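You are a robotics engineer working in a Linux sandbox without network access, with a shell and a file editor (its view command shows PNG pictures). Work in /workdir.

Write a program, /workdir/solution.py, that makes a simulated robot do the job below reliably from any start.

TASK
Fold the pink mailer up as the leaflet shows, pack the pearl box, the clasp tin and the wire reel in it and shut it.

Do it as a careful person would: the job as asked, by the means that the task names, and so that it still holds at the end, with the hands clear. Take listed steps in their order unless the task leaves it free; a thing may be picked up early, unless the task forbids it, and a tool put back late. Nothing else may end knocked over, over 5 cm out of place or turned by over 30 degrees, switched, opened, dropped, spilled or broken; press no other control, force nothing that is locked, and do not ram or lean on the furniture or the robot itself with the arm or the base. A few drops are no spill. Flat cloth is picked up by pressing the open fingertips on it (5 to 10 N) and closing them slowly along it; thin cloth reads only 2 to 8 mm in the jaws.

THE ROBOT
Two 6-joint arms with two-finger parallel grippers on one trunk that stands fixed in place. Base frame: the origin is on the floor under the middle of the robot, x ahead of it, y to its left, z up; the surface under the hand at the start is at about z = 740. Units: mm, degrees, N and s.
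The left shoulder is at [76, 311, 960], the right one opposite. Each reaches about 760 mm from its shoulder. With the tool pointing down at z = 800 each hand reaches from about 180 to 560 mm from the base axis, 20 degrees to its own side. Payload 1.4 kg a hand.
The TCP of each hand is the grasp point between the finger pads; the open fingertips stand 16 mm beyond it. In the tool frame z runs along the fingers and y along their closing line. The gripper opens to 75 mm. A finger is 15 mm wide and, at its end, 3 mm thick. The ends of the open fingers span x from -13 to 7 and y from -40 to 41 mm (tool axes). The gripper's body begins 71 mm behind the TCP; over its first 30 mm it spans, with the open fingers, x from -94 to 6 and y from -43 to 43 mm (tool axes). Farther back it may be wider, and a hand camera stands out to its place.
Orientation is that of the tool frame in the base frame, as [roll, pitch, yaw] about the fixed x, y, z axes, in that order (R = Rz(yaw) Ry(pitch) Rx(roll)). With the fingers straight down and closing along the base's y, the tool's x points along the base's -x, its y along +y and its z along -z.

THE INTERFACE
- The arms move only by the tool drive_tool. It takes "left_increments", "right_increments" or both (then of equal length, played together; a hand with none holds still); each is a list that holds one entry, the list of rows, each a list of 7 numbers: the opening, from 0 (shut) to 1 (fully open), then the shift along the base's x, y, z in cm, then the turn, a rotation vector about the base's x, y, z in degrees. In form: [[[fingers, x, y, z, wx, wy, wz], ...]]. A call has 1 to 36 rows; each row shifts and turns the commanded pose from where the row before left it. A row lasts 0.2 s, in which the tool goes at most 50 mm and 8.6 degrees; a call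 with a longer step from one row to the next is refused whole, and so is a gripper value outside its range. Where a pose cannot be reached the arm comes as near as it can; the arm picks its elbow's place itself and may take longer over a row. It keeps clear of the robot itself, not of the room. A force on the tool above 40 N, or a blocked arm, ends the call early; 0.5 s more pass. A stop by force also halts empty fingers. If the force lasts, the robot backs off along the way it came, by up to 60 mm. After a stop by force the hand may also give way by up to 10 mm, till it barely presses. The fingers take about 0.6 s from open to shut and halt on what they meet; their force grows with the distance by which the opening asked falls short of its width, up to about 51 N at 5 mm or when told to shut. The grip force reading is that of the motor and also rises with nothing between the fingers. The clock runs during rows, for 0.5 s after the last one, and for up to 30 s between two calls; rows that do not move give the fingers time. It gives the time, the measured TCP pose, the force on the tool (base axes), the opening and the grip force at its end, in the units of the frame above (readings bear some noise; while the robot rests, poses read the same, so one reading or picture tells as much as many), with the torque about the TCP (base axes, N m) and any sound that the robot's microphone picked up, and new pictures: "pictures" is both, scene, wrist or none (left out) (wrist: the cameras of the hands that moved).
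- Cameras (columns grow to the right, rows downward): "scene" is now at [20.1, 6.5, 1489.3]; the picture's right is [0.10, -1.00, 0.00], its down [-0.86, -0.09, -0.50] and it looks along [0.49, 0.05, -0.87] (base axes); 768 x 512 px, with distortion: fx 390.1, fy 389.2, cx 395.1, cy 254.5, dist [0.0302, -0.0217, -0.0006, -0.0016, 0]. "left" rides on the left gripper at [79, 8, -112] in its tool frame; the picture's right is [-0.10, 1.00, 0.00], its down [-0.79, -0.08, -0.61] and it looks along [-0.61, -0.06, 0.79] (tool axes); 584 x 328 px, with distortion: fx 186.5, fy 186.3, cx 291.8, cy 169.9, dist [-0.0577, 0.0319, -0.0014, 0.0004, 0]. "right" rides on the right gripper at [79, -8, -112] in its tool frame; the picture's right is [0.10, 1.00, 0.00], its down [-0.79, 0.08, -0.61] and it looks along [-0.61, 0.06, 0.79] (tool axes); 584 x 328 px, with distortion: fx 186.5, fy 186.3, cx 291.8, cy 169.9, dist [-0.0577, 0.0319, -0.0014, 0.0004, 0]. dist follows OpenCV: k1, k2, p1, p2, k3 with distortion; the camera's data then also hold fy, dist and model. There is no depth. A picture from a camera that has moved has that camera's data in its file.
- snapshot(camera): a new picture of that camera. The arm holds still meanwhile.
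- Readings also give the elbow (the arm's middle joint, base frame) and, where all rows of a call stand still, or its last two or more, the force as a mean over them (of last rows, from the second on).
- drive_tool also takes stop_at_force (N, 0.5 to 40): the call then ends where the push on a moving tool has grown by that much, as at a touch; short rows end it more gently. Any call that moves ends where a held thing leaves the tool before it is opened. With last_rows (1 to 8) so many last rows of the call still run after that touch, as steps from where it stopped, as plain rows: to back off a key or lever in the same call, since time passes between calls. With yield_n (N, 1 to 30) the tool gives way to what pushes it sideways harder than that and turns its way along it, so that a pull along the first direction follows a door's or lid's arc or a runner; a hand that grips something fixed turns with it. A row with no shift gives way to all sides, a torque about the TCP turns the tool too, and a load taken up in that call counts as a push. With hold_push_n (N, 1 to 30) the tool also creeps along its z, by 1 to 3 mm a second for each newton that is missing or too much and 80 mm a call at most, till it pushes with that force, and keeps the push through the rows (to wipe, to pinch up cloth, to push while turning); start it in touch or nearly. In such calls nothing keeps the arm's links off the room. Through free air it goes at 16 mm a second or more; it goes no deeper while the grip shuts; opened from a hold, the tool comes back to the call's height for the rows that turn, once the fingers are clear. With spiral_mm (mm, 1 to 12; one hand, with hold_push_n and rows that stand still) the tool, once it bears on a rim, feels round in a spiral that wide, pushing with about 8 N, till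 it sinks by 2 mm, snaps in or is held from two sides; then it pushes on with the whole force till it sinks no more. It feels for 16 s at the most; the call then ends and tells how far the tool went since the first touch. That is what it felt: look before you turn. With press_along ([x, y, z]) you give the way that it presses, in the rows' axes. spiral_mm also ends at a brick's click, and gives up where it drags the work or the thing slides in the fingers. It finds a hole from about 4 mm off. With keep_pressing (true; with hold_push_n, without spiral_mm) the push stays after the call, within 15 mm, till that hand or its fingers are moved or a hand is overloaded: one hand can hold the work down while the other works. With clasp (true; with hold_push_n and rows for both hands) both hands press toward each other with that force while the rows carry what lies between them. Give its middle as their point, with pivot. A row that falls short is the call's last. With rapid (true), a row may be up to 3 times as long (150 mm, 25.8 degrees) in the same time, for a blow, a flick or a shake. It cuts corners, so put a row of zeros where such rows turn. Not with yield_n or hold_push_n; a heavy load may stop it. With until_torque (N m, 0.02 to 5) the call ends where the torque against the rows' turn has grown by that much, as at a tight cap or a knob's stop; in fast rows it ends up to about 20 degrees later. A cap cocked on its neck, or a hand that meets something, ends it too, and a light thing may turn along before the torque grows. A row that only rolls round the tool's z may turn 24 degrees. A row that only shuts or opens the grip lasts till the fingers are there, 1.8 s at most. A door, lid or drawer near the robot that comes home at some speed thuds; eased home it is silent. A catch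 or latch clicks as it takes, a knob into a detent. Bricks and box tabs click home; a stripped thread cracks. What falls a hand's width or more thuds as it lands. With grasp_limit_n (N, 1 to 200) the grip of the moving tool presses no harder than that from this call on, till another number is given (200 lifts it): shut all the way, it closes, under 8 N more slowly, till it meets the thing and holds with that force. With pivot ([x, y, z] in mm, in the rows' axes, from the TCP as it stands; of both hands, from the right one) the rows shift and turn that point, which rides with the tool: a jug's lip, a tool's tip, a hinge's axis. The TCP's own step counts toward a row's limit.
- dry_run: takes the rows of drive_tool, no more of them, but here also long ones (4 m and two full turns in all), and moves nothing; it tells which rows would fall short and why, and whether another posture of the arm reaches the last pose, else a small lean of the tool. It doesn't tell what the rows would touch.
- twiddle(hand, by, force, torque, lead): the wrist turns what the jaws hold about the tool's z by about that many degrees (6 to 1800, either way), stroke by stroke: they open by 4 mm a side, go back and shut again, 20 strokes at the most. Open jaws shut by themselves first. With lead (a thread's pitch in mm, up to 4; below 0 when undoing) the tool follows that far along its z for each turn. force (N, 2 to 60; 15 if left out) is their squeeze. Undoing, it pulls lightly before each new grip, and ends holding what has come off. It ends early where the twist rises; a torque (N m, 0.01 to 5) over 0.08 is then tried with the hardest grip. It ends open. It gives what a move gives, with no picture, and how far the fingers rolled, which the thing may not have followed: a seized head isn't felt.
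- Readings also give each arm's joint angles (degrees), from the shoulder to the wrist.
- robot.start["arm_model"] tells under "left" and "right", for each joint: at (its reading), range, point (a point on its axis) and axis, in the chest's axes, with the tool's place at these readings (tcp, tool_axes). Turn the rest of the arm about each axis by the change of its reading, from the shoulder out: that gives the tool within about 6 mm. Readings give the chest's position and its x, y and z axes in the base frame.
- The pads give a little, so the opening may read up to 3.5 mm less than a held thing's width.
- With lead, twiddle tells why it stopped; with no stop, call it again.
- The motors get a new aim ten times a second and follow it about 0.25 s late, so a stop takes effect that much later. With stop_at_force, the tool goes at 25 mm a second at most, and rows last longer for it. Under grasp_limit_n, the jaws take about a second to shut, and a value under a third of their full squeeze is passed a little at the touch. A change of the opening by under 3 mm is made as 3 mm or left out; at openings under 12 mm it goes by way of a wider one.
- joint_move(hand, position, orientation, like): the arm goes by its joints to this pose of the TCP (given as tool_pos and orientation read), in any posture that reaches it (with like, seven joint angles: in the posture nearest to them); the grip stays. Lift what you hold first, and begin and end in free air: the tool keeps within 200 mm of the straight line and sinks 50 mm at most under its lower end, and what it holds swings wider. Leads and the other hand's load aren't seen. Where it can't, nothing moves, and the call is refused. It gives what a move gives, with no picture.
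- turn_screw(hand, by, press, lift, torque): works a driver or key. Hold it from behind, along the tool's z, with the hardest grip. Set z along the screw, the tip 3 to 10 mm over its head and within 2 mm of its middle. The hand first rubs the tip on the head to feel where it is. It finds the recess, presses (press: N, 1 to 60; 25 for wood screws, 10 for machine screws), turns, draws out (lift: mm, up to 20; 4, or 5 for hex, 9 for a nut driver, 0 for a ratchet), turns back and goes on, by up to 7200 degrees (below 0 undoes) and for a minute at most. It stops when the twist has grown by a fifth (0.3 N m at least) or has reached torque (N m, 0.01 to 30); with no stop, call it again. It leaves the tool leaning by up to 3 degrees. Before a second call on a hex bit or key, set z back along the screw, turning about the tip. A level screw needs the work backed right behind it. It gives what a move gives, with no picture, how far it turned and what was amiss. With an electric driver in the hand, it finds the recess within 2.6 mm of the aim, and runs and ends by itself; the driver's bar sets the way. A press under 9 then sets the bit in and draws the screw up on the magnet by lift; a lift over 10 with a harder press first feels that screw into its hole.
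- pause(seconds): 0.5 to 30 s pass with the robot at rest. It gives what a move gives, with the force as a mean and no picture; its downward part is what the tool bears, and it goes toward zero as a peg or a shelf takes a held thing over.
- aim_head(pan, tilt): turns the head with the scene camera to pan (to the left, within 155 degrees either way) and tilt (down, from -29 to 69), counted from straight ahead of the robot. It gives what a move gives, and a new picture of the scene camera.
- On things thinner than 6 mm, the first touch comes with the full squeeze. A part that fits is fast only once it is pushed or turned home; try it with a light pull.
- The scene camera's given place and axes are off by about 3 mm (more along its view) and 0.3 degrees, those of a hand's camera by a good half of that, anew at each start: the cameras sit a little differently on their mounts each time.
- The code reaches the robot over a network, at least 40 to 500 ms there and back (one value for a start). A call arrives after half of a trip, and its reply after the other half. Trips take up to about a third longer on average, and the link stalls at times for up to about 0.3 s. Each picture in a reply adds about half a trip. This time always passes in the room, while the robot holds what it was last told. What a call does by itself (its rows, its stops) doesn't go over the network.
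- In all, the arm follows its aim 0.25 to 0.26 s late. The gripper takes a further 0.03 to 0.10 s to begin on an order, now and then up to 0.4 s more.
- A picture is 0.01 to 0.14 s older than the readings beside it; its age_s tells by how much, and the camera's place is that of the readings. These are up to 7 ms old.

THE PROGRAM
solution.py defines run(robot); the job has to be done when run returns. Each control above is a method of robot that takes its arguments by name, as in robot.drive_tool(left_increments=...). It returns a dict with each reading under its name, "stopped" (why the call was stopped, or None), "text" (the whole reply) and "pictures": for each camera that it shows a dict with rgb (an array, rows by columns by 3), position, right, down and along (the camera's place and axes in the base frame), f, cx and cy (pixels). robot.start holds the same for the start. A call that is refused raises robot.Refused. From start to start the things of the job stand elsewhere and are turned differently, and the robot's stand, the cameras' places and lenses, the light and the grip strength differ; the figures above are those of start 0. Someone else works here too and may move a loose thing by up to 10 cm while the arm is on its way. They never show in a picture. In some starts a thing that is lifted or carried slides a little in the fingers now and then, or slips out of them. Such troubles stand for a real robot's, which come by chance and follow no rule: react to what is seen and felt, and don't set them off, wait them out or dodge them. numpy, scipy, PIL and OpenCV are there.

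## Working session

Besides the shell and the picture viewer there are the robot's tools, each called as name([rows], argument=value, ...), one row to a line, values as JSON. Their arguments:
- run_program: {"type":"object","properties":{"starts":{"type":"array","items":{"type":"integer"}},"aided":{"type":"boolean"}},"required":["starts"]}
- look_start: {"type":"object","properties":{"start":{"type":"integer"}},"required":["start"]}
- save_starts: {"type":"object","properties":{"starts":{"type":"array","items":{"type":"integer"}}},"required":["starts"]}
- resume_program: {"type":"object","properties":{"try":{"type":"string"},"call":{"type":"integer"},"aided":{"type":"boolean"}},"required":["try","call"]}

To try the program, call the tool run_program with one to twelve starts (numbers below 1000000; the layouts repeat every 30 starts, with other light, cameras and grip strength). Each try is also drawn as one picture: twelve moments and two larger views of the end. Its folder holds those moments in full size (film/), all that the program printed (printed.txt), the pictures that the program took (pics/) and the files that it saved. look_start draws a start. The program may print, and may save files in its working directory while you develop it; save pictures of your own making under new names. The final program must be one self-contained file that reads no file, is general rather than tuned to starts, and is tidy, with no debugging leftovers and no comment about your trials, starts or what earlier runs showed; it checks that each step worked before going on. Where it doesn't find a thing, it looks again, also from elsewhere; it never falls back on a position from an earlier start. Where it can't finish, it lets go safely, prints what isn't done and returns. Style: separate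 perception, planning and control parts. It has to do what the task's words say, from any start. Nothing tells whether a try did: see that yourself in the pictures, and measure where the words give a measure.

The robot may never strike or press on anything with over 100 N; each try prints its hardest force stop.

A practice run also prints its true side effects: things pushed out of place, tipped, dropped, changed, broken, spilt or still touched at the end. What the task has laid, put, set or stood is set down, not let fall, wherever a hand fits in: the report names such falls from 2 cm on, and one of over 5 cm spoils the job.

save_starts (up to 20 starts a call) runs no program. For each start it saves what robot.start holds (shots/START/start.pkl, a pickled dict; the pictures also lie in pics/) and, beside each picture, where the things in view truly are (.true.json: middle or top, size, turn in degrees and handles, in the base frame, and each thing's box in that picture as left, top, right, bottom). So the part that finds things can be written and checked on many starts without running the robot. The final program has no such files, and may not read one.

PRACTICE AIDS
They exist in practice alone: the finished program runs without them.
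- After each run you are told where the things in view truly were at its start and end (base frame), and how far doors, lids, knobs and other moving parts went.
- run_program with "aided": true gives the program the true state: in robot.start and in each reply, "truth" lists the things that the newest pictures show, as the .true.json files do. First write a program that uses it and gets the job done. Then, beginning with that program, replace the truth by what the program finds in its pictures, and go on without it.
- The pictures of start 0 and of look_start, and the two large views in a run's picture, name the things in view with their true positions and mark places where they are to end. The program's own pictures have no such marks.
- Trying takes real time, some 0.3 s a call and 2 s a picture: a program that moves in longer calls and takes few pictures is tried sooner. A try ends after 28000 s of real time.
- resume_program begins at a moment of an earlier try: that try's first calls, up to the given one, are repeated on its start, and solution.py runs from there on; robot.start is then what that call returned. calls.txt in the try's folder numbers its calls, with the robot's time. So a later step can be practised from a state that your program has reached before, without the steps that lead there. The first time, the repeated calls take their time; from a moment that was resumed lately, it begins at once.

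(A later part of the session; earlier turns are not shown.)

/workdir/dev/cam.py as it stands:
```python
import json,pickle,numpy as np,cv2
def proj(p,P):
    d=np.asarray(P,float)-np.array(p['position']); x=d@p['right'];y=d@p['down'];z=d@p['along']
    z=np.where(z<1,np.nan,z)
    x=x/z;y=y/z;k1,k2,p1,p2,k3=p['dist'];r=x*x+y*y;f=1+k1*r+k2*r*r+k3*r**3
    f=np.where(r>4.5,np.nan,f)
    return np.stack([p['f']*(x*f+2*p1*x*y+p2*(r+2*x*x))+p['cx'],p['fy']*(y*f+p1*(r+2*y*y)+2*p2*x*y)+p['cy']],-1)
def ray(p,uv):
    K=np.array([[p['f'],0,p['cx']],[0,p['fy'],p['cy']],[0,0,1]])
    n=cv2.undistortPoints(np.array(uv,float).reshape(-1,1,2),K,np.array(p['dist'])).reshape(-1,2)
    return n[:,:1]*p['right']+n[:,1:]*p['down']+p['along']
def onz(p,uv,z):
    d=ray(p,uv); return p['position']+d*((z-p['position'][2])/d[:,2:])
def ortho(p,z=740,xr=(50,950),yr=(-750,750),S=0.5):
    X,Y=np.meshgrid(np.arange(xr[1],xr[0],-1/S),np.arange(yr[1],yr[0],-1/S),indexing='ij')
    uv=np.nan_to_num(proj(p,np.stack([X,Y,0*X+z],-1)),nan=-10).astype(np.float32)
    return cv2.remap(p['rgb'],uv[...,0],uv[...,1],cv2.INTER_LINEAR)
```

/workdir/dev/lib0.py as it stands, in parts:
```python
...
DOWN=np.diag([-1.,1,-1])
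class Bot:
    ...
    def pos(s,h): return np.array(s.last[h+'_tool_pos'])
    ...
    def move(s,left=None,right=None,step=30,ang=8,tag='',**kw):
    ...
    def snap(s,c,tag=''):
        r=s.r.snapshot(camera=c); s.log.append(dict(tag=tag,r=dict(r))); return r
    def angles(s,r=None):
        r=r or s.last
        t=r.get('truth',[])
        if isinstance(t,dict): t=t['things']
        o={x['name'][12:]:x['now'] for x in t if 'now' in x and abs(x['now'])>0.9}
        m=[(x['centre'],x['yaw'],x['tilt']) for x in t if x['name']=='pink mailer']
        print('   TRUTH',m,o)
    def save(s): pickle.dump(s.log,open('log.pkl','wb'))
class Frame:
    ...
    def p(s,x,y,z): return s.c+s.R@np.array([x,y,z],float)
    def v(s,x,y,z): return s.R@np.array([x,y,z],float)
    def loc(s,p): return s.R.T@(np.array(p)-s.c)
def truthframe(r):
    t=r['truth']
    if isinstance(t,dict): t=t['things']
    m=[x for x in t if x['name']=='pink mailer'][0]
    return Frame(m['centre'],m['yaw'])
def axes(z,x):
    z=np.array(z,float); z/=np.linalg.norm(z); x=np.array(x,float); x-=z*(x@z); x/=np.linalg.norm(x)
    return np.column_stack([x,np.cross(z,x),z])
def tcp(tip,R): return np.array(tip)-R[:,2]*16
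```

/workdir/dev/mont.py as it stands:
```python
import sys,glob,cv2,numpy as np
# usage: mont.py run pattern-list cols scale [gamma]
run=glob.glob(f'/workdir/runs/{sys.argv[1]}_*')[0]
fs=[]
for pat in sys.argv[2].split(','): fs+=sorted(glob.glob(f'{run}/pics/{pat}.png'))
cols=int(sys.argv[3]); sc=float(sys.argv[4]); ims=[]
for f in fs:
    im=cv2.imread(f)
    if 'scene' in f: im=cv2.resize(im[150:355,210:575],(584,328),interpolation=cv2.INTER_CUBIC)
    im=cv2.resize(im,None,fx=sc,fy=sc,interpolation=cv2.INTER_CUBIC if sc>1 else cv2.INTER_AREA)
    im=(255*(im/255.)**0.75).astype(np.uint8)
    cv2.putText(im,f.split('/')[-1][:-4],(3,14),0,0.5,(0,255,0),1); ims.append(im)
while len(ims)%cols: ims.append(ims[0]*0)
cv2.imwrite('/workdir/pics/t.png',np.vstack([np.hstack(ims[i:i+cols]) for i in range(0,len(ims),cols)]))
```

View /workdir/pics/t.png

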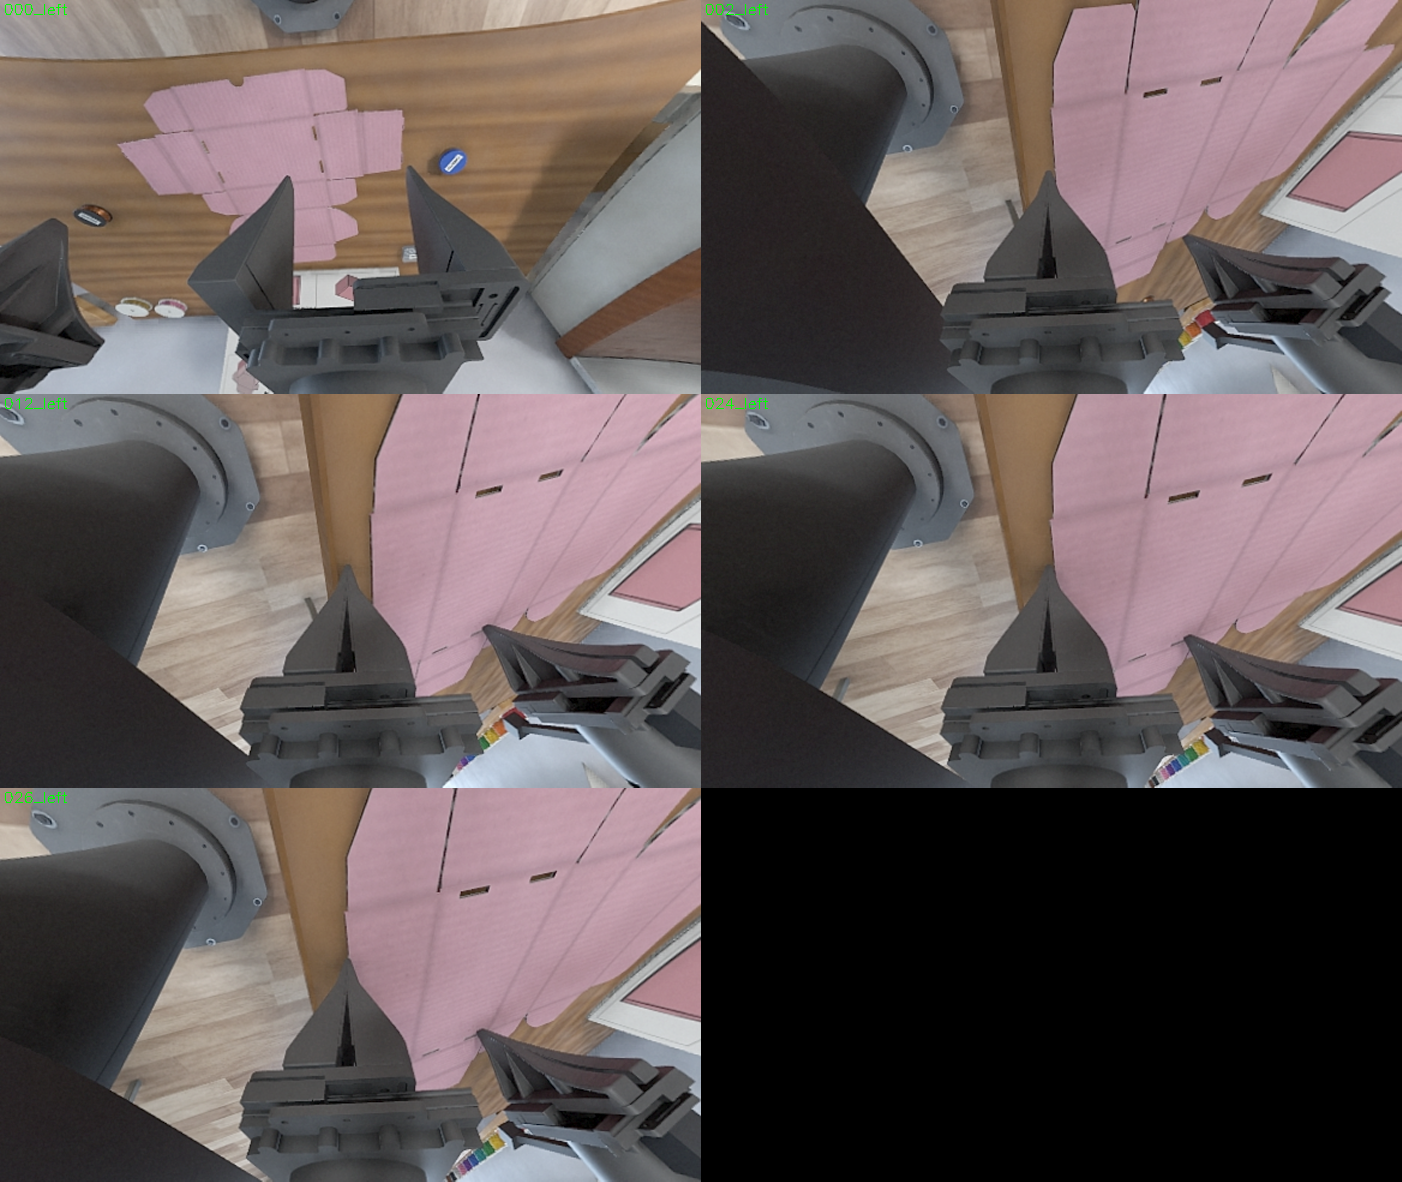

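```bash
cd /workdir; cat > dev/e2.py <<'E'
def run(robot):
    b=Bot(robot)
    try:
        M=truthframe(robot.start)
        RH=axes(M.v(-0.4,-0.1,-0.87),M.v(1,0,0))
        RL=axes(M.v(0.1,0.0,-0.93),M.v(-1,0,0))
        b.move(left=[((350,250,900),DOWN,0)],right=[((350,-250,900),DOWN,0)])
        b.move(right=[(tcp(M.p(70,30,40),RH),RH)],left=[(tcp(M.p(-50,-132,40),RL),RL)])
        b.move(right=[(tcp(M.p(70,30,-15),RH),RH)],left=[(tcp(M.p(-50,-132,-2),RL),RL)],step=8)
        z0=M.loc(b.pos('left')+RL[:,2]*16)[2]; print('z0',z0)
        b.move(left=[(tcp(M.p(-50,-132,z0-1),RL),RL)],pictures='wrist')
        for y in range(-127,-100,4):
            b.move(left=[(tcp(M.p(-50,y,z0-1),RL),RL)],tag=f'y{y}')
        b.snap('left')
        for a in (8,15,22,30,45,60,75,90):
            t=np.radians(a); r=47
            b.move(left=[(tcp(M.p(-50,-56.5-r*np.cos(t),z0-1+55*np.sin(t)),RL),RL)],step=4,pictures='both',tag=f'a{a}'); b.angles()
        b.move(left=[(tcp(M.p(-50,-140,60),RL),RL)],step=10,pictures='both'); b.angles()
    finally: b.save()
E
cat dev/lib0.py dev/e2.py > solution.py
```

```text
(no output)
```

run_program(starts=[8], aided=true)

```text
start 8: the program ran to its end; ended at 29 s after 21 calls; force stops 0; side effects: mailer is still touched; picture: runs/006_start8/film.png
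truly, at the start (base frame, mm): pink mailer middle [394.0, -21.0, 741.0], turned -88.0 degrees; pearl box middle [666.0, 266.0, 748.0], turned 91.0 degrees; pink mailer inside top [398.0, -21.0, 743.0], turned -88.0 degrees; clasp tin middle [423.0, 296.0, 748.0], turned 148.0 degrees; wire reel middle [491.0, -398.0, 748.0], turned 29.0 degrees; pink mailer right wall top middle [400.0, -186.0, 741.0], turned to 0.0 degrees (shut 90.0, open 0.0); pink mailer right outer wall middle [399.0, -151.0, 741.0], turned to -0.0 degrees (shut 90.0, open 0.0); pink mailer right front ear middle [312.0, -144.0, 741.0], turned to -0.0 degrees (shut 90.0, open 0.0); pink mailer right inner wall middle [402.0, -220.0, 741.0], turned to 0.0 degrees (shut 90.0, open 0.0); pink mailer left front ear middle [303.0, 95.0, 741.0], turned to -0.0 degrees (shut 90.0, open 0.0); pink mailer left outer wall middle [389.0, 109.0, 741.0], turned to -0.0 degrees (shut 90.0, open 0.0); pink mailer left wall top middle [387.0, 144.0, 741.0], turned to 0.0 degrees (shut 90.0, open 0.0); pink mailer right back ear middle [485.0, -138.0, 741.0], turned to 0.0 degrees (shut 90.0, open 0.0); pink mailer left inner wall middle [386.0, 178.0, 741.0], turned to 0.0 degrees (shut 90.0, open 0.0); pink mailer front wall middle [306.0, -25.0, 741.0], turned to 0.0 degrees (shut 90.0, open 0.0); pink mailer left back ear middle [476.0, 102.0, 741.0], turned to 0.0 degrees (shut 90.0, open 0.0)
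truly, at the end (base frame, mm): pink mailer middle [399.0, -18.0, 741.0], turned -91.0 degrees; pearl box middle [666.0, 266.0, 748.0], turned 91.0 degrees; pink mailer inside top [403.0, -18.0, 743.0], turned -91.0 degrees; pink mailer right outer wall middle [398.0, -148.0, 741.0], turned to 0.0 degrees (shut 90.0, open 0.0); pink mailer right back ear middle [484.0, -139.0, 741.0], turned to 0.0 degrees (shut 90.0, open 0.0); pink mailer right wall top middle [397.0, -183.0, 742.0], turned to -0.0 degrees (shut 90.0, open 0.0); pink mailer back wall middle [487.0, -19.0, 741.0], turned to 0.0 degrees (shut 90.0, open 0.0); pink mailer front wall middle [311.0, -18.0, 742.0], turned to -0.0 degrees (shut 90.0, open 0.0); pink mailer left front ear middle [314.0, 102.0, 742.0], turned to 0.0 degrees (shut 90.0, open 0.0); pink mailer right inner wall middle [397.0, -218.0, 742.0], turned to -0.0 degrees (shut 90.0, open 0.0); pink mailer right front ear middle [311.0, -138.0, 742.0], turned to 0.0 degrees (shut 90.0, open 0.0); pink mailer right lid wing middle [573.0, -130.0, 742.0], turned to 0.0 degrees (shut 90.0, open 0.0); pink mailer lid middle [574.0, -20.0, 742.0], turned to -0.0 degrees (shut 90.0, open 0.0); pink mailer left outer wall middle [400.0, 112.0, 742.0], turned to 0.0 degrees (shut 90.0, open 0.0); pink mailer left back ear middle [487.0, 101.0, 742.0], turned to 0.0 degrees (shut 90.0, open 0.0); pink mailer tuck flap middle [656.0, -21.0, 742.0], turned to -0.0 degrees (shut 90.0, open 0.0)
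truly, parts that move: pink mailer right wall top turns from 90 (shut) to 0 (open) degrees: 0 at the start, 0 to 0 on the way, -0 at the end; pink mailer right outer wall turns from 90 (shut) to 0 (open) degrees: -0 at the start, -0 to -0 on the way, 0 at the end; pink mailer right front ear turns from 90 (shut) to 0 (open) degrees: -0 at the start, -0 to -0 on the way, 0 at the end; pink mailer right inner wall turns from 90 (shut) to 0 (open) degrees: 0 at the start, 0 to 0 on the way, -0 at the end; pink mailer left front ear turns from 90 (shut) to 0 (open) degrees: -0 at the start, -0 to -0 on the way, 0 at the end; pink mailer left outer wall turns from 90 (shut) to 0 (open) degrees: -0 at the start, -0 to -0 on the way, 0 at the end; pink mailer left wall top turns from 90 (shut) to 0 (open) degrees: 0 at the start, 0 to 0 on the way, -0 at the end; pink mailer right back ear turns from 90 (shut) to 0 (open) degrees: 0 at the start, 0 to 0 on the way, 0 at the end
op None
z0 2.5917018097874234
 t=8.1 left cmd [260.3  26.1 757.5] err [ 0.9 -0.5  1.3] rerr [-0.3 -0.3  0.3] F [ 0.7 -0.9  1.6] gap 0.0 stop None
y-127 t=9.0 left cmd [265.3  26.2 757.5] err [-2.6  0.7  1.1] rerr [-0.2 -0.2  0.3] F [-2.8  0.5  1.1] gap 0.0 stop None
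y-123 t=9.9 left cmd [269.3  26.4 757.5] err [-3.7  0.4  1. ] rerr [-0.1  0.2  0.3] F [-0.7  0.2  0.9] gap 0.0 stop None
y-119 t=10.8 left cmd [273.3  26.5 757.5] err [-4.2  0.5  1.5] rerr [0.1 0.4 0.3] F [-1.9  1.6  0.5] gap 0.0 stop None
y-115 t=11.7 left cmd [277.3  26.7 757.5] err [-7.1  0.9  1.4] rerr [0.3 0.9 0.2] F [-3.9  2.1  2.6] gap 0.0 stop None
y-111 t=12.6 left cmd [281.3  26.8 757.5] err [-10.5   0.9   1.7] rerr [0.4 1.6 0.1] F [-2.6  1.4  1.2] gap 0.0 stop None
y-107 t=13.5 left cmd [285.3  26.9 757.5] err [-12.8   2.8   1.5] rerr [0.6 2.3 0.2] F [-2.2  0.8  1.8] gap 0.0 stop None
y-103 t=14.4 left cmd [289.3  27.1 757.5] err [-14.7   4.2   1.5] rerr [0.8 2.7 0.2] F [-5.   3.5  0.9] gap 0.0 stop None
a8 t=15.8 left cmd [289.2  27.1 765.2] err [-13.6   4.9  -5.2] rerr [0.8 2.7 0.2] F [-2.   0.3 -0.9] gap 0.0 stop None
   TRUTH [([397.0, -19.0, 741.0], -90.0, 0)] {}
a15 t=17.0 left cmd [290.4  27.1 771.7] err [-4.7  1.  -4.4] rerr [-0.1  1.3  0.3] F [ 0.2  0.1 -0.9] gap 0.0 stop None
   TRUTH [([399.0, -18.0, 741.0], -91.0, 0)] {}
a22 t=18.3 left cmd [292.2  27.2 778.1] err [-3.6 -0.8 -4.7] rerr [-0.5  0.9  0.2] F [ 0.6 -0.3 -0.9] gap 0.0 stop None
   TRUTH [([399.0, -18.0, 741.0], -91.0, 0)] {}
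a30 t=19.6 left cmd [295.1  27.3 785. ] err [-3.9 -0.9 -5.2] rerr [-0.4  0.9  0.2] F [ 0.3  0.8 -0.5] gap 0.0 stop None
   TRUTH [([399.0, -18.0, 741.0], -91.0, 0)] {}
a45 t=21.3 left cmd [302.5  27.5 796.4] err [-3.7  0.3 -5.9] rerr [-0.3  0.9  0.2] F [-0.2 -0.6 -0.9] gap 0.0 stop None
   TRUTH [([399.0, -18.0, 741.0], -91.0, 0)] {}
a60 t=22.9 left cmd [312.2  27.9 805.1] err [-3.3 -1.6 -3.7] rerr [-0.5  0.6  0.1] F [ 0.4  0.4 -0.6] gap 0.0 stop None
   TRUTH [([399.0, -18.0, 741.0], -91.0, 0)] {}
a75 t=24.6 left cmd [323.6  28.3 810.6] err [-2.  -2.1 -0. ] rerr [-0.9  0.2  0.2] F [-0.3  0.8 -0.3] gap 0.0 stop None
   TRUTH [([399.0, -18.0, 741.0], -91.0, 0)] {}
a90 t=26.3 left cmd [335.7  28.7 812.5] err [-1.6 -1.2  0.3] rerr [-0.8  0.1  0.2] F [-2.4  1.5  1.2] gap 0.0 stop None
   TRUTH [([399.0, -18.0, 741.0], -91.0, 0)] {}
 t=29.0 left cmd [252.3  25.8 815.9] err [-1.   0.2 -1.4] rerr [ 0.2  0.5 -0.1] F [ 1.6 -1.7 -0.2] gap 0.0 stop None
   TRUTH [([399.0, -18.0, 741.0], -91.0, 0)] {}
```

```bash
cd /workdir; cat > dev/e2.py <<'E'
def run(robot):
    b=Bot(robot)
    try:
        M=truthframe(robot.start)
        RH=axes(M.v(-0.45,-0.15,-0.87),M.v(1,0,0))
        RL=axes(M.v(0.1,0.15,-0.93),M.v(-1,0,0))
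        b.move(left=[((350,250,900),DOWN,0)],right=[((350,-250,900),DOWN,0)])
        b.move(right=[(tcp(M.p(-25,20,40),RH),RH)],left=[(tcp(M.p(-30,-128,40),RL),RL)])
        b.move(right=[(tcp(M.p(-25,20,-30),RH),RH)],left=[(tcp(M.p(-30,-128,0),RL),RL)],step=8)
        z0=M.loc(b.pos('left')+RL[:,2]*16)[2]; print('z0',z0)
        b.move(left=[(tcp(M.p(-30,-128,z0),RL),RL)],pictures='wrist')
        for y in range(-123,-85,6):
            b.move(left=[(tcp(M.p(-30,y,z0),RL),RL)],tag=f'y{y}')
        b.snap('left')
        for y,z in ((-87,4),(-87,8),(-87,12),(-87,16),(-87,22),(-87,30),(-80,40),(-70,45),(-56,45)):
            b.move(left=[(tcp(M.p(-30,y,z0+z),RL),RL)],step=4,pictures='both',tag=f'z{z}'); b.angles()
        b.move(left=[(tcp(M.p(-30,-140,60),RL),RL)],step=10,pictures='both'); b.angles()
    finally: b.save()
E
cat dev/lib0.py dev/e2.py > solution.py
```

```text
(no output)
```

run_program(starts=[8], aided=true)

```text
start 8: the program ran to its end; ended at 29 s after 22 calls; force stops 0; side effects: mailer is still touched; picture: runs/007_start8/film.png
truly, at the start (base frame, mm): pink mailer middle [394.0, -21.0, 741.0], turned -88.0 degrees; pearl box middle [666.0, 266.0, 748.0], turned 91.0 degrees; pink mailer inside top [398.0, -21.0, 743.0], turned -88.0 degrees; clasp tin middle [423.0, 296.0, 748.0], turned 148.0 degrees; wire reel middle [491.0, -398.0, 748.0], turned 29.0 degrees; pink mailer right wall top middle [400.0, -186.0, 741.0], turned to 0.0 degrees (shut 90.0, open 0.0); pink mailer right outer wall middle [399.0, -151.0, 741.0], turned to -0.0 degrees (shut 90.0, open 0.0); pink mailer right front ear middle [312.0, -144.0, 741.0], turned to -0.0 degrees (shut 90.0, open 0.0); pink mailer right inner wall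 middle [402.0, -220.0, 741.0], turned to 0.0 degrees (shut 90.0, open 0.0); pink mailer left front ear middle [303.0, 95.0, 741.0], turned to -0.0 degrees (shut 90.0, open 0.0); pink mailer left outer wall middle [389.0, 109.0, 741.0], turned to -0.0 degrees (shut 90.0, open 0.0); pink mailer left wall top middle [387.0, 144.0, 741.0], turned to 0.0 degrees (shut 90.0, open 0.0); pink mailer right back ear middle [485.0, -138.0, 741.0], turned to 0.0 degrees (shut 90.0, open 0.0); pink mailer left inner wall middle [386.0, 178.0, 741.0], turned to 0.0 degrees (shut 90.0, open 0.0); pink mailer front wall middle [306.0, -25.0, 741.0], turned to 0.0 degrees (shut 90.0, open 0.0); pink mailer left back ear middle [476.0, 102.0, 741.0], turned to 0.0 degrees (shut 90.0, open 0.0)
truly, at the end (base frame, mm): pink mailer middle [398.0, -18.0, 741.0], turned -89.0 degrees; pearl box middle [666.0, 266.0, 748.0], turned 91.0 degrees; pink mailer inside top [402.0, -18.0, 743.0], turned -89.0 degrees; wire reel middle [491.0, -398.0, 748.0], turned 29.0 degrees; pink mailer back wall middle [487.0, -17.0, 741.0], turned to 0.0 degrees (shut 90.0, open 0.0); pink mailer front wall middle [311.0, -20.0, 742.0], turned to 0.0 degrees (shut 90.0, open 0.0); pink mailer left outer wall middle [396.0, 112.0, 741.0], turned to 0.0 degrees (shut 90.0, open 0.0); pink mailer left back ear middle [482.0, 103.0, 742.0], turned to 0.0 degrees (shut 90.0, open 0.0); pink mailer left front ear middle [309.0, 100.0, 742.0], turned to 0.0 degrees (shut 90.0, open 0.0); pink mailer right back ear middle [488.0, -137.0, 742.0], turned to 0.0 degrees (shut 90.0, open 0.0); pink mailer right outer wall middle [401.0, -148.0, 742.0], turned to 0.1 degrees (shut 90.0, open 0.0); pink mailer lid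 middle [573.0, -15.0, 742.0], turned to -0.0 degrees (shut 90.0, open 0.0); pink mailer left wall top middle [395.0, 146.0, 742.0], turned to -0.0 degrees (shut 90.0, open 0.0); pink mailer right front ear middle [314.0, -140.0, 742.0], turned to 0.0 degrees (shut 90.0, open 0.0); pink mailer right wall top middle [402.0, -183.0, 742.0], turned to -0.0 degrees (shut 90.0, open 0.0); pink mailer left lid wing middle [571.0, 96.0, 742.0], turned to 0.0 degrees (shut 90.0, open 0.0)
truly, parts that move: pink mailer right wall top turns from 90 (shut) to 0 (open) degrees: 0 at the start, 0 to 0 on the way, -0 at the end; pink mailer right outer wall turns from 90 (shut) to 0 (open) degrees: -0 at the start, -0 to 0.1 on the way, 0.1 at the end; pink mailer right front ear turns from 90 (shut) to 0 (open) degrees: -0 at the start, -0 to -0 on the way, 0 at the end; pink mailer right inner wall turns from 90 (shut) to 0 (open) degrees: 0 at the start, 0 to 0 on the way, 0 at the end; pink mailer left front ear turns from 90 (shut) to 0 (open) degrees: -0 at the start, -0 to -0 on the way, 0 at the end; pink mailer left outer wall turns from 90 (shut) to 0 (open) degrees: -0 at the start, -0 to -0 on the way, 0 at the end; pink mailer left wall top turns from 90 (shut) to 0 (open) degrees: 0 at the start, 0 to 0 on the way, -0 at the end; pink mailer right back ear turns from 90 (shut) to 0 (open) degrees: 0 at the start, 0 to 0 on the way, 0 at the end
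  0.3] rerr [-0.2  0.  -0. ] F [-0.9  3.   0.1] gap 0.0 stop None
y-117 t=10.4 left cmd [273.4   6.5 759.2] err [-5.8  0.3 -0.2] rerr [-0.1  0.5 -0.2] F [-2.3  1.7  2.4] gap 0.0 stop None
y-111 t=11.3 left cmd [279.4   6.7 759.2] err [-11.3   1.1   0. ] rerr [ 0.1  1.8 -0.2] F [-3.3  1.6  1. ] gap 0.0 stop None
y-105 t=12.2 left cmd [285.4   6.9 759.2] err [-16.3   1.1   0. ] rerr [ 0.2  3.  -0.3] F [-4.2  1.1  1.7] gap 0.0 stop None
y-99 t=13.1 left cmd [291.4   7.1 759.2] err [-21.7   1.2  -0.2] rerr [ 0.3  4.1 -0.3] F [-5.6  0.8  1.3] gap 0.0 stop None
y-93 t=14.0 left cmd [297.4   7.3 759.2] err [-27.2   1.   -0.1] rerr [ 0.4  5.2 -0.5] F [-6.3 -0.2  2.7] gap 0.0 stop None
y-87 t=14.8 left cmd [303.4   7.5 759.2] err [-31.7   1.7   0. ] rerr [ 0.4  6.2 -0.5] F [-6.4 -2.2  2.5] gap 0.0 stop None
z4 t=16.0 left cmd [303.4   7.5 763.2] err [-31.4   1.9  -4. ] rerr [ 0.4  6.2 -0.4] F [-5.2 -0.4  2.1] gap 0.0 stop None
   TRUTH [([395.0, -21.0, 741.0], -88.0, 0)] {}
z8 t=17.0 left cmd [303.4   7.5 767.2] err [-28.8   4.1  -7.5] rerr [ 0.7  6.1 -0.3] F [-4.4  0.8 -0.1] gap 0.0 stop None
   TRUTH [([397.0, -19.0, 741.0], -89.0, 0)] {}
z12 t=18.1 left cmd [303.4   7.5 771.2] err [-27.5   6.2 -10.4] rerr [ 1.2  6.1 -0.5] F [-3.3  0.1 -1. ] gap 0.0 stop None
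   TRUTH [([398.0, -19.0, 741.0], -89.0, 0)] {}
z16 t=19.2 left cmd [303.4   7.5 775.2] err [-10.5   6.3  -5.2] rerr [1.3 2.4 0.2] F [-0.3  1.8 -1.1] gap 0.0 stop None
   TRUTH [([398.0, -19.0, 741.0], -89.0, 0)] {}
z22 t=20.4 left cmd [303.4   7.5 781.2] err [-4.5  1.1 -5. ] rerr [0.3 1.3 0.1] F [-0.7  0.2 -1.3] gap 0.0 stop None
   TRUTH [([398.0, -19.0, 741.0], -89.0, 0)] {}
z30 t=21.7 left cmd [303.4   7.5 789.2] err [-2.8  0.4 -3.7] rerr [-0.2  1.  -0. ] F [-0.2 -0.6 -1.2] gap 0.0 stop None
   TRUTH [([398.0, -19.0, 741.0], -89.0, 0)] {}
z40 t=23.5 left cmd [310.4   7.8 799.2] err [-3.9  0.3 -5.6] rerr [-0.   0.9 -0.1] F [-0.5  0.  -0.7] gap 0.0 stop None
   TRUTH [([398.0, -19.0, 741.0], -89.0, 0)] {}
z45 t=24.8 left cmd [320.4   8.1 804.2] err [-10.9   0.9  -8.4] rerr [-0.   0.9 -0.1] F [-0.5 -0.8 -0.7] gap 0.0 stop None
   TRUTH [([398.0, -19.0, 741.0], -89.0, 0)] {}
z45 t=25.9 left cmd [334.4   8.6 804.2] err [-24.8   0.4  -8.3] rerr [-0.   0.8 -0.1] F [-0.3 -0.4  0.4] gap 0.0 stop None
   TRUTH [([398.0, -18.0, 741.0], -89.0, 0)] {}
 t=28.5 left cmd [250.4   5.7 815.7] err [-19.6   0.6  -5.1] rerr [ 0.2  0.4 -0.2] F [ 0.5 -0.5 -0.2] gap 0.0 stop None
   TRUTH [([398.0, -18.0, 741.0], -89.0, 0)] {}
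```

```bash
cd /workdir; cat > dev/e2.py <<'E'
def run(robot):
    b=Bot(robot)
    try:
        M=truthframe(robot.start)
        RH=axes(M.v(0.45,-0.15,-0.87),M.v(-1,0,0))
        RL=axes(M.v(-0.25,0.5,-0.85),M.v(1,0,0))
        b.move(left=[((350,330,900),DOWN,0)],right=[((350,-200,900),DOWN,0)])
        b.move(left=[(tcp(M.p(-25,40,40),RH),RH)])
        b.move(left=[(tcp(M.p(-25,40,-15),RH),RH)],step=8)
        b.move(left=[(tcp(M.p(-25,5,-15),RH),RH)],step=5,pictures='both'); b.angles()
        M=truthframe(b.last)
        b.move(right=[(tcp(M.p(60,-135,40),RL),RL)])
        b.move(right=[(tcp(M.p(60,-135,-25),RL),RL),(tcp(M.p(60,-105,-25),RL),RL)],step=8,pictures='both')
        def P(a,r=48):
            t=np.radians(a); return tcp(M.p(60,-56.5-r*np.cos(t),r*np.sin(t)),RL)
        for a in (-15,0,15,30,0,-15,15,30,45,60,30,0,30,60,75,90,60,30,60,90,105):
            b.move(right=[(P(a),RL)],step=5,pictures='wrist',tag=f'a{a}'); b.angles()
    finally: b.save()
E
cat dev/lib0.py dev/e2.py > solution.py
```

```text
(no output)
```

run_program(starts=[6], aided=true)

```text
start 6: the program ran to its end; ended at 47 s after 27 calls; force stops 0; side effects: mailer is still touched; mailer front is still touched; picture: runs/008_start6/film.png
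truly, at the start (base frame, mm): pink mailer middle [442.0, 131.0, 741.0], turned -94.0 degrees; pearl box middle [610.0, 354.0, 748.0], turned 77.0 degrees; pink mailer inside top [446.0, 130.0, 743.0], turned -94.0 degrees; clasp tin middle [655.0, 447.0, 748.0], turned 164.0 degrees; wire reel middle [646.0, -354.0, 748.0], turned 41.0 degrees; pink mailer left front ear middle [364.0, 256.0, 741.0], turned to -0.0 degrees (shut 90.0, open 0.0); pink mailer right front ear middle [347.0, 17.0, 741.0], turned to -0.0 degrees (shut 90.0, open 0.0); pink mailer front wall middle [354.0, 137.0, 741.0], turned to -0.0 degrees (shut 90.0, open 0.0); pink mailer left outer wall middle [451.0, 260.0, 741.0], turned to -0.0 degrees (shut 90.0, open 0.0); pink mailer left wall top middle [453.0, 295.0, 741.0], turned to 0.0 degrees (shut 90.0, open 0.0); pink mailer right inner wall middle [428.0, -68.0, 741.0], turned to 0.0 degrees (shut 90.0, open 0.0); pink mailer right wall top middle [431.0, -34.0, 741.0], turned to 0.0 degrees (shut 90.0, open 0.0); pink mailer right outer wall middle [433.0, 1.0, 741.0], turned to -0.0 degrees (shut 90.0, open 0.0); pink mailer left inner wall middle [456.0, 329.0, 741.0], turned to 0.0 degrees (shut 90.0, open 0.0); pink mailer left back ear middle [537.0, 244.0, 741.0], turned to 0.0 degrees (shut 90.0, open 0.0); pink mailer right back ear middle [520.0, 5.0, 741.0], turned to 0.0 degrees (shut 90.0, open 0.0)
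truly, at the end (base frame, mm): pink mailer middle [465.0, 122.0, 747.0], turned -82.0 degrees; pearl box middle [610.0, 354.0, 748.0], turned 77.0 degrees; pink mailer inside top [469.0, 123.0, 748.0], turned -82.0 degrees; clasp tin middle [655.0, 447.0, 748.0], turned 164.0 degrees; wire reel middle [646.0, -354.0, 748.0], turned 41.0 degrees; pink mailer back wall middle [552.0, 134.0, 742.0], turned to 5.1 degrees (shut 90.0, open 0.0); pink mailer right front ear middle [396.0, -8.0, 758.0], turned to 0.0 degrees (shut 90.0, open 0.0); pink mailer front wall middle [379.0, 111.0, 758.0], turned to 6.1 degrees (shut 90.0, open 0.0); pink mailer left back ear middle [534.0, 253.0, 742.0], turned to 0.1 degrees (shut 90.0, open 0.0); pink mailer left outer wall middle [447.0, 251.0, 747.0], turned to 0.7 degrees (shut 90.0, open 0.0); pink mailer lid middle [637.0, 146.0, 742.0], turned to 0.0 degrees (shut 90.0, open 0.0); pink mailer left wall top middle [442.0, 286.0, 747.0], turned to -0.0 degrees (shut 90.0, open 0.0); pink mailer right outer wall middle [483.0, -6.0, 747.0], turned to 0.3 degrees (shut 90.0, open 0.0); pink mailer left front ear middle [363.0, 229.0, 757.0], turned to 0.0 degrees (shut 90.0, open 0.0); pink mailer left lid wing middle [623.0, 256.0, 742.0], turned to 0.1 degrees (shut 90.0, open 0.0); pink mailer right back ear middle [567.0, 15.0, 742.0], turned to 0.0 degrees (shut 90.0, open 0.0)
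truly, parts that move: pink mailer left front ear turns from 90 (shut) to 0 (open) degrees: -0 at the start, -0 to -0 on the way, 0 at the end; pink mailer right front ear turns from 90 (shut) to 0 (open) degrees: -0 at the start, -0 to -0 on the way, 0 at the end; pink mailer front wall turns from 90 (shut) to 0 (open) degrees: -0 at the start, -0.1 to 7.3 on the way, 6.1 at the end; pink mailer left outer wall turns from 90 (shut) to 0 (open) degrees: -0 at the start, -0 to 1.3 on the way, 0.7 at the end; pink mailer left wall top turns from 90 (shut) to 0 (open) degrees: 0 at the start, 0 to 0 on the way, -0 at the end; pink mailer right inner wall turns from 90 (shut) to 0 (open) degrees: 0 at the start, 0 to 0 on the way, 0 at the end; pink mailer right wall top turns from 90 (shut) to 0 (open) degrees: 0 at the start, 0 to 0 on the way, -0 at the end; pink mailer right outer wall turns from 90 (shut) to 0 (open) degrees: -0 at the start, -0 to 0.3 on the way, 0.3 at the end
one
   TRUTH [([446.0, 127.0, 751.0], -92.0, 9)] {'back wall': 9.3, 'front wall': 6.4, 'left outer wall': 1.1}
a30 t=30.8 right cmd [331.9  74.6 777.4] err [-7.4 -7.4 -5. ] rerr [-1.9  2.4  0.3] F [-1.9 -0.6  0.1] gap 0.0 stop None
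   TRUTH [([446.0, 127.0, 750.0], -92.0, 9)] {'back wall': 8.5, 'front wall': 5.9, 'left outer wall': 1.1}
a0 t=32.5 right cmd [325.5  75.1 753.4] err [-5.3 -5.7 -3.3] rerr [-1.5  1.7  0.2] F [-1.8 -0.4  0.2] gap 0.0 stop None
   TRUTH [([445.0, 128.0, 744.0], -92.0, 2)] {'back wall': 2.4, 'front wall': 3.0}
a30 t=34.1 right cmd [331.9  74.6 777.4] err [ -9.5  -6.4 -13.1] rerr [-1.9  2.2  0.3] F [-1.5  0.2 -2.2] gap 0.0 stop None
   TRUTH [([445.0, 128.0, 746.0], -92.0, 5)] {'back wall': 5.1, 'front wall': 4.7}
a60 t=35.8 right cmd [349.4  73.4 794.9] err [-23.   -7.7 -20.2] rerr [-2.6  4.8  1.1] F [-4.  -1.5 -3. ] gap 0.0 stop None
   TRUTH [([446.0, 127.0, 749.0], -91.0, 8)] {'back wall': 8.1, 'front wall': 6.2, 'left outer wall': 1.0}
a75 t=37.1 right cmd [360.9  72.6 799.7] err [-27.8 -13.1 -22. ] rerr [-3.8  5.8  1.3] F [-5.2 -2.  -1.4] gap 0.0 stop None
   TRUTH [([449.0, 125.0, 750.0], -89.0, 9)] {'back wall': 8.8, 'front wall': 6.5, 'left outer wall': 1.2}
a90 t=38.4 right cmd [373.3  71.7 801.4] err [-33.7 -17.5 -20.7] rerr [-5.   7.   1.7] F [-6.8 -3.2  0.1] gap 0.0 stop None
   TRUTH [([453.0, 124.0, 751.0], -88.0, 10)] {'back wall': 9.6, 'front wall': 7.3, 'left outer wall': 1.3}
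a60 t=40.1 right cmd [349.4  73.4 794.9] err [-14.  -16.8 -17.1] rerr [-4.3  3.9  0.4] F [-0.3 -0.3 -2.7] gap 0.0 stop None
   TRUTH [([453.0, 124.0, 750.0], -88.0, 9)] {'back wall': 8.8, 'front wall': 6.3, 'left outer wall': 1.3}
a30 t=41.8 right cmd [331.9  74.6 777.4] err [-6.8 -9.1 -4.7] rerr [-2.4  2.1  0.3] F [-0.7  0.3 -0.6] gap 0.0 stop None
   TRUTH [([450.0, 127.0, 747.0], -89.0, 5)] {'back wall': 5.0, 'front wall': 3.8}
a60 t=43.4 right cmd [349.4  73.4 794.9] err [-20.7  -9.5 -18.6] rerr [-2.8  4.2  1.1] F [-3.3 -0.3 -1.4] gap 0.0 stop None
   TRUTH [([450.0, 127.0, 747.0], -89.0, 6)] {'back wall': 5.7, 'front wall': 4.2}
a90 t=45.1 right cmd [373.3  71.7 801.4] err [-32.4 -17.6 -20.4] rerr [-4.8  7.   1.4] F [-6.8 -3.6 -0.7] gap 0.0 stop None
   TRUTH [([457.0, 124.0, 748.0], -86.0, 7)] {'back wall': 6.5, 'front wall': 6.2}
a105 t=46.4 right cmd [385.7  70.8 799.7] err [-32.4 -24.9 -22.8] rerr [-6.2  7.5  0.8] F [-4.8 -1.3  0. ] gap 0.0 stop None
   TRUTH [([465.0, 122.0, 747.0], -82.0, 5)] {'back wall': 5.1, 'front wall': 6.1}
```

```bash
cd /workdir; head -36 runs/008_start6/printed.txt | cut -c1-170; python3 dev/mont.py 008 '00[4-9]*_right,01[0-2]_right,006_left' 3 0.9
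```

```text
 t=2.0 left cmd [350. 330. 900.] err [-2.6 -0.2  0.3] rerr [0.2 0.3 0.3] F [-1.7 -0.3 -0.8] gap 0.0 stop None
 t=2.0 right cmd [ 350. -200.  900.] err [-2.3  0.9  1. ] rerr [-0.4 -0.   0. ] F [-0.9 -0.5 -0.2] gap 0.0 stop None
 t=5.0 left cmd [486.6 160.2 794. ] err [1.1 1.4 1.4] rerr [ 0.1 -0.3  0.3] F [-6.4  0.6  0.2] gap 0.0 stop None
 t=7.0 left cmd [486.6 160.2 739. ] err [ 2.   0.8 19.9] rerr [ 0.1 -0.1  0.2] F [-0.2  0.4  6.7] gap 0.0 stop None
 t=9.1 left cmd [451.7 162.7 739. ] err [32.2 -2.2 20.1] rerr [-1.4 -6.4  0.2] F [3.7 1.3 6.7] gap 0.0 stop None
   TRUTH [([442.0, 131.0, 741.0], -94.0, 0)] {}
 t=12.2 right cmd [295.   77.2 793.4] err [-0.5 -1.   1. ] rerr [-0.   0.3 -0.4] F [-1.  -2.2  1. ] gap 0.0 stop None
 t=15.4 right cmd [325.   75.1 728.4] err [-5.9  0.6 -0.5] rerr [-0.3  0.6  0.3] F [-2.4 -2.5  1.2] gap 0.0 stop None
a-15 t=16.8 right cmd [327.1  74.9 740.9] err [-7.9  0.4 -8.1] rerr [-0.5  1.4  0.5] F [-1.5  2.  -0.3] gap 0.0 stop None
   TRUTH [([442.0, 130.0, 742.0], -94.0, 1)] {'front wall': 1.6}
a0 t=18.1 right cmd [325.5  75.1 753.4] err [-6.7 -0.7 -9. ] rerr [-0.7  1.5  0.5] F [-0.7  1.  -1.5] gap 0.0 stop None
   TRUTH [([442.0, 130.0, 744.0], -94.0, 2)] {'back wall': 2.1, 'front wall': 2.7}
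a15 t=19.3 right cmd [327.1  74.9 765.8] err [-7.7 -0.8 -9.8] rerr [-0.5  1.7  0.5] F [-1.7  0.8 -1.4] gap 0.0 stop None
   TRUTH [([442.0, 130.0, 746.0], -94.0, 5)] {'back wall': 4.9, 'front wall': 3.9}
a30 t=20.6 right cmd [331.9  74.6 777.4] err [-11.1  -0.8 -12.6] rerr [-0.8  2.3  0.7] F [-2.5 -0.4 -1.2] gap 0.0 stop None
   TRUTH [([443.0, 130.0, 749.0], -94.0, 7)] {'back wall': 7.5, 'front wall': 5.2, 'left outer wall': 1.0}
a0 t=22.3 right cmd [325.5  75.1 753.4] err [-6.7 -1.7 -2.4] rerr [-0.7  2.2  0.7] F [-1.5  0.8  0.9] gap 0.0 stop None
   TRUTH [([442.0, 130.0, 745.0], -93.0, 4)] {'back wall': 3.6, 'front wall': 3.6}
a-15 t=23.6 right cmd [327.1  74.9 740.9] err [-8.4 -2.3 -2.8] rerr [-0.9  2.2  0.7] F [-1.9 -1.1  0.2] gap 0.0 stop None
   TRUTH [([442.0, 130.0, 742.0], -93.0, 0)] {'front wall': 1.9}
a15 t=25.3 right cmd [327.1  74.9 765.8] err [ -8.5  -2.2 -10.6] rerr [-0.9  2.2  0.6] F [-0.9  0.4 -1.9] gap 0.0 stop None
   TRUTH [([442.0, 130.0, 745.0], -93.0, 4)] {'back wall': 3.8, 'front wall': 3.8}
a30 t=26.6 right cmd [331.9  74.6 777.4] err [-12.1  -2.4 -12.9] rerr [-1.2  2.3  0.7] F [-2.1  0.9 -2.2] gap 0.0 stop None
   TRUTH [([443.0, 130.0, 747.0], -93.0, 6)] {'back wall': 6.1, 'front wall': 4.9}
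a45 t=27.8 right cmd [339.5  74.1 787.3] err [-18.2  -2.7 -16.6] rerr [-1.5  3.7  1.2] F [-3.5 -1.6 -2.7] gap 0.0 stop None
   TRUTH [([443.0, 130.0, 749.0], -93.0, 8)] {'back wall': 7.8, 'front wall': 5.9, 'left outer wall': 1.1}
a60 t=29.1 right cmd [349.4  73.4 794.9] err [-22.3  -7.5 -19.2] rerr [-2.3  4.7  1. ] F [-5.  -2.7 -2.1] gap 0.0 stop None
   TRUTH [([446.0, 127.0, 751.0], -92.0, 9)] {'back wall': 9.3, 'front wall': 6.4, 'left outer wall': 1.1}
a30 t=30.8 right cmd [331.9  74.6 777.4] err [-7.4 -7.4 -5. ] rerr [-1.9  2.4  0.3] F [-1.9 -0.6  0.1] gap 0.0 stop None
   TRUTH [([446.0, 127.0, 750.0], -92.0, 9)] {'back wall': 8.5, 'front wall': 5.9, 'left outer wall': 1.1}
a0 t=32.5 right cmd [325.5  75.1 753.4] err [-5.3 -5.7 -3.3] rerr [-1.5  1.7  0.2] F [-1.8 -0.4  0.2] gap 0.0 stop None
   TRUTH [([445.0, 128.0, 744.0], -92.0, 2)] {'back wall': 2.4, 'front wall': 3.0}
a30 t=34.1 right cmd [331.9  74.6 777.4] err [ -9.5  -6.4 -13.1] rerr [-1.9  2.2  0.3] F [-1.5  0.2 -2.2] gap 0.0 stop None
   TRUTH [([445.0, 128.0, 746.0], -92.0, 5)] {'back wall': 5.1, 'front wall': 4.7}
a60 t=35.8 right cmd [349.4  73.4 794.9] err [-23.   -7.7 -20.2] rerr [-2.6  4.8  1.1] F [-4.  -1.5 -3. ] gap 0.0 stop None
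   TRUTH [([446.0, 127.0, 749.0], -91.0, 8)] {'back wall': 8.1, 'front wall': 6.2, 'left outer wall': 1.0}
```

View /workdir/pics/t.png

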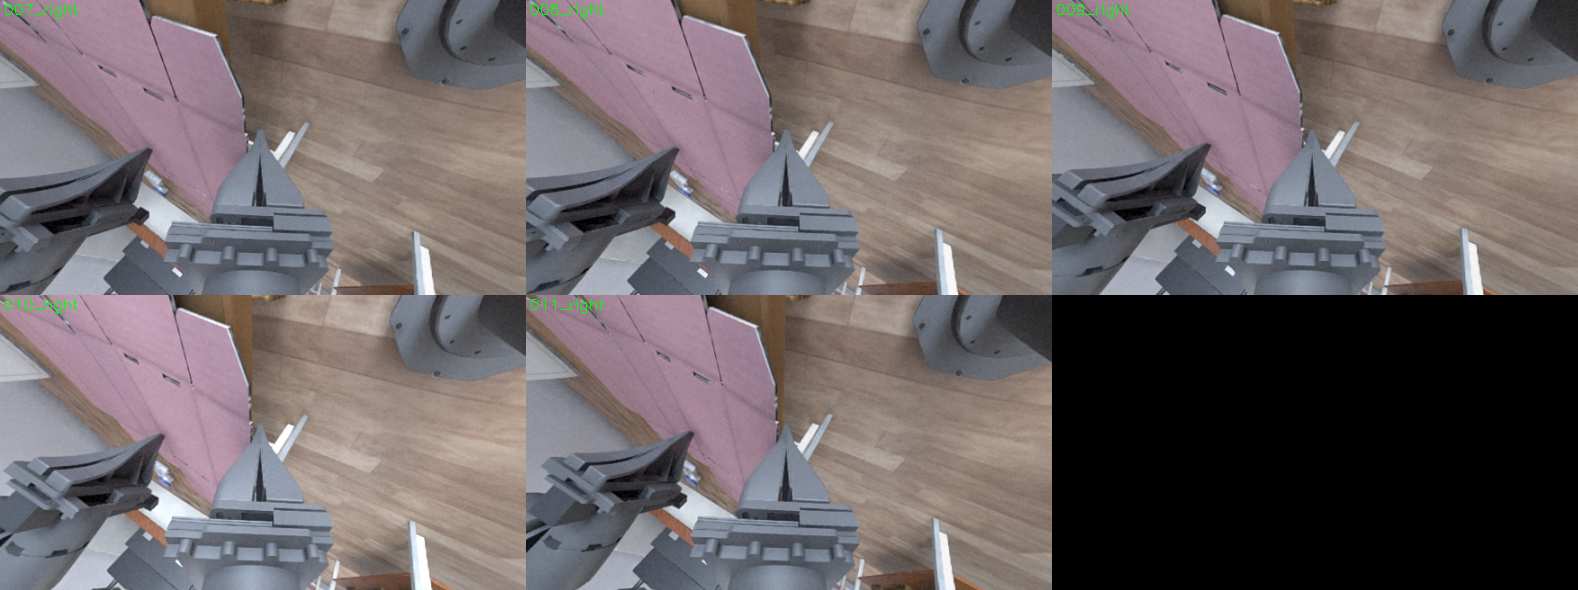

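```bash
cd /workdir; cat > dev/t3.py <<'E'
import sys; sys.path.insert(0,'/workdir/dev')
from cam import *
# average of rectified, aligned head views over all starts
S=2
xs=np.arange(-240,240,1/S);ys=np.arange(300,-130,-1/S)
X,Y=np.meshgrid(xs,ys)
def mag(im):
    f=np.log(im.astype(np.float32)+4); return f[...,0]+f[...,2]-2*f[...,1]
ims=[];val=[]
for s in range(30):
    st=pickle.load(open(f'shots/{s}/start.pkl','rb'))
    m=[x for x in json.load(open(f'shots/{s}/pics/000_scene.true.json'))['things'] if x['name']=='pink mailer'][0]
    a=np.radians(m['yaw']);c=m['centre']
    P=np.stack([c[0]+np.cos(a)*X-np.sin(a)*Y,c[1]+np.sin(a)*X+np.cos(a)*Y,0*X+743],-1)
    p=st['pictures']['scene'];uv=proj(p,P).astype(np.float32)
    ims.append(cv2.remap(p['rgb'],uv[...,0],uv[...,1],cv2.INTER_CUBIC))
    g=mag(cv2.GaussianBlur(ims[-1],(0,0),2))
    inn=(abs(X)<80)&(Y>-110)&(Y<220); out=(abs(X)>160)&(abs(Y)>80)
    print(s,np.percentile(g[inn],[25,75,90]).round(2),np.percentile(g[out],[10,50,90]).round(2),np.median(ims[-1][inn&(g>0.3)],0))
t=np.vstack([np.hstack([cv2.resize(np.clip(mag(i)*200+80,0,255).astype(np.uint8),None,fx=.3,fy=.3,interpolation=cv2.INTER_AREA) for i in ims[k:k+6]]) for k in range(0,30,6)])
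cv2.imwrite('pics/t.png',t)
E
python3 dev/t3.py
```

```text
0 [0.06 0.42 0.43] [-0.06 -0.02  0.06] [155. 115. 132.]
1 [0.34 0.4  0.42] [-0.12 -0.06  0.01] [131.  96. 106.]
2 [0.38 0.4  0.4 ] [-0.09 -0.04  0.04] [149. 113. 130.]
3 [0.03 0.34 0.35] [-0.16 -0.12 -0.05] [149. 114. 124.]
4 [0.35 0.39 0.4 ] [-0.11 -0.02  0.06] [127. 102. 120.]
5 [0.37 0.4  0.41] [-0.1  -0.04  0.03] [142. 101. 109.]
6 [0.4  0.42 0.42] [-0.07 -0.01  0.05] [120.  93. 111.]
7 [0.01 0.37 0.38] [-0.07 -0.01  0.04] [161. 119. 128.]
8 [0.42 0.44 0.45] [-0.04  0.03  0.1 ] [150. 112. 132.]
9 [0.36 0.38 0.39] [-0.1  -0.05  0.02] [140. 111. 129.]
10 [0.36 0.4  0.41] [-0.05  0.03  0.07] [157. 118. 133.]
11 [0.03 0.39 0.4 ] [-0.09 -0.04  0.03] [145. 109. 123.]
12 [0.35 0.37 0.38] [-0.11 -0.06  0.02] [208. 156. 169.]
13 [0.3  0.44 0.45] [-0.05 -0.    0.05] [136.  96. 107.]
14 [0.34 0.36 0.38] [-0.11 -0.05  0.01] [169. 128. 140.]
15 [0.33 0.37 0.38] [-0.13 -0.07  0.  ] [137. 108. 125.]
16 [0.34 0.36 0.37] [-0.13 -0.08 -0.  ] [121.  94. 105.]
17 [0.35 0.4  0.41] [-0.13 -0.07  0.  ] [131. 100. 115.]
18 [0.33 0.35 0.36] [-0.06 -0.    0.09] [175. 137. 153.]
19 [0.29 0.43 0.44] [-0.05 -0.    0.07] [178. 115. 115.]
20 [0.31 0.44 0.45] [-0.06  0.02  0.11] [140. 102. 117.]
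21 [0.05 0.35 0.36] [-0.16 -0.08 -0.  ] [130. 102. 114.]
22 [0.4  0.42 0.42] [-0.07 -0.    0.08] [130. 100. 118.]
23 [0.05 0.36 0.37] [-0.1  -0.05  0.05] [174. 137. 156.]
24 [-0.    0.36  0.38] [-0.13 -0.07  0.05] [150. 112. 121.]
25 [0.36 0.39 0.4 ] [-0.1  -0.    0.06] [149. 111. 123.]
26 [0.07 0.4  0.41] [-0.09 -0.05  0.01] [136. 105. 124.]
27 [0.37 0.4  0.41] [-0.09 -0.03  0.04] [134. 105. 122.]
28 [0.38 0.41 0.42] [-0.07 -0.    0.08] [136.  97. 105.]
29 [0.42 0.46 0.47] [-0.02  0.05  0.12] [154. 109. 123.]
```

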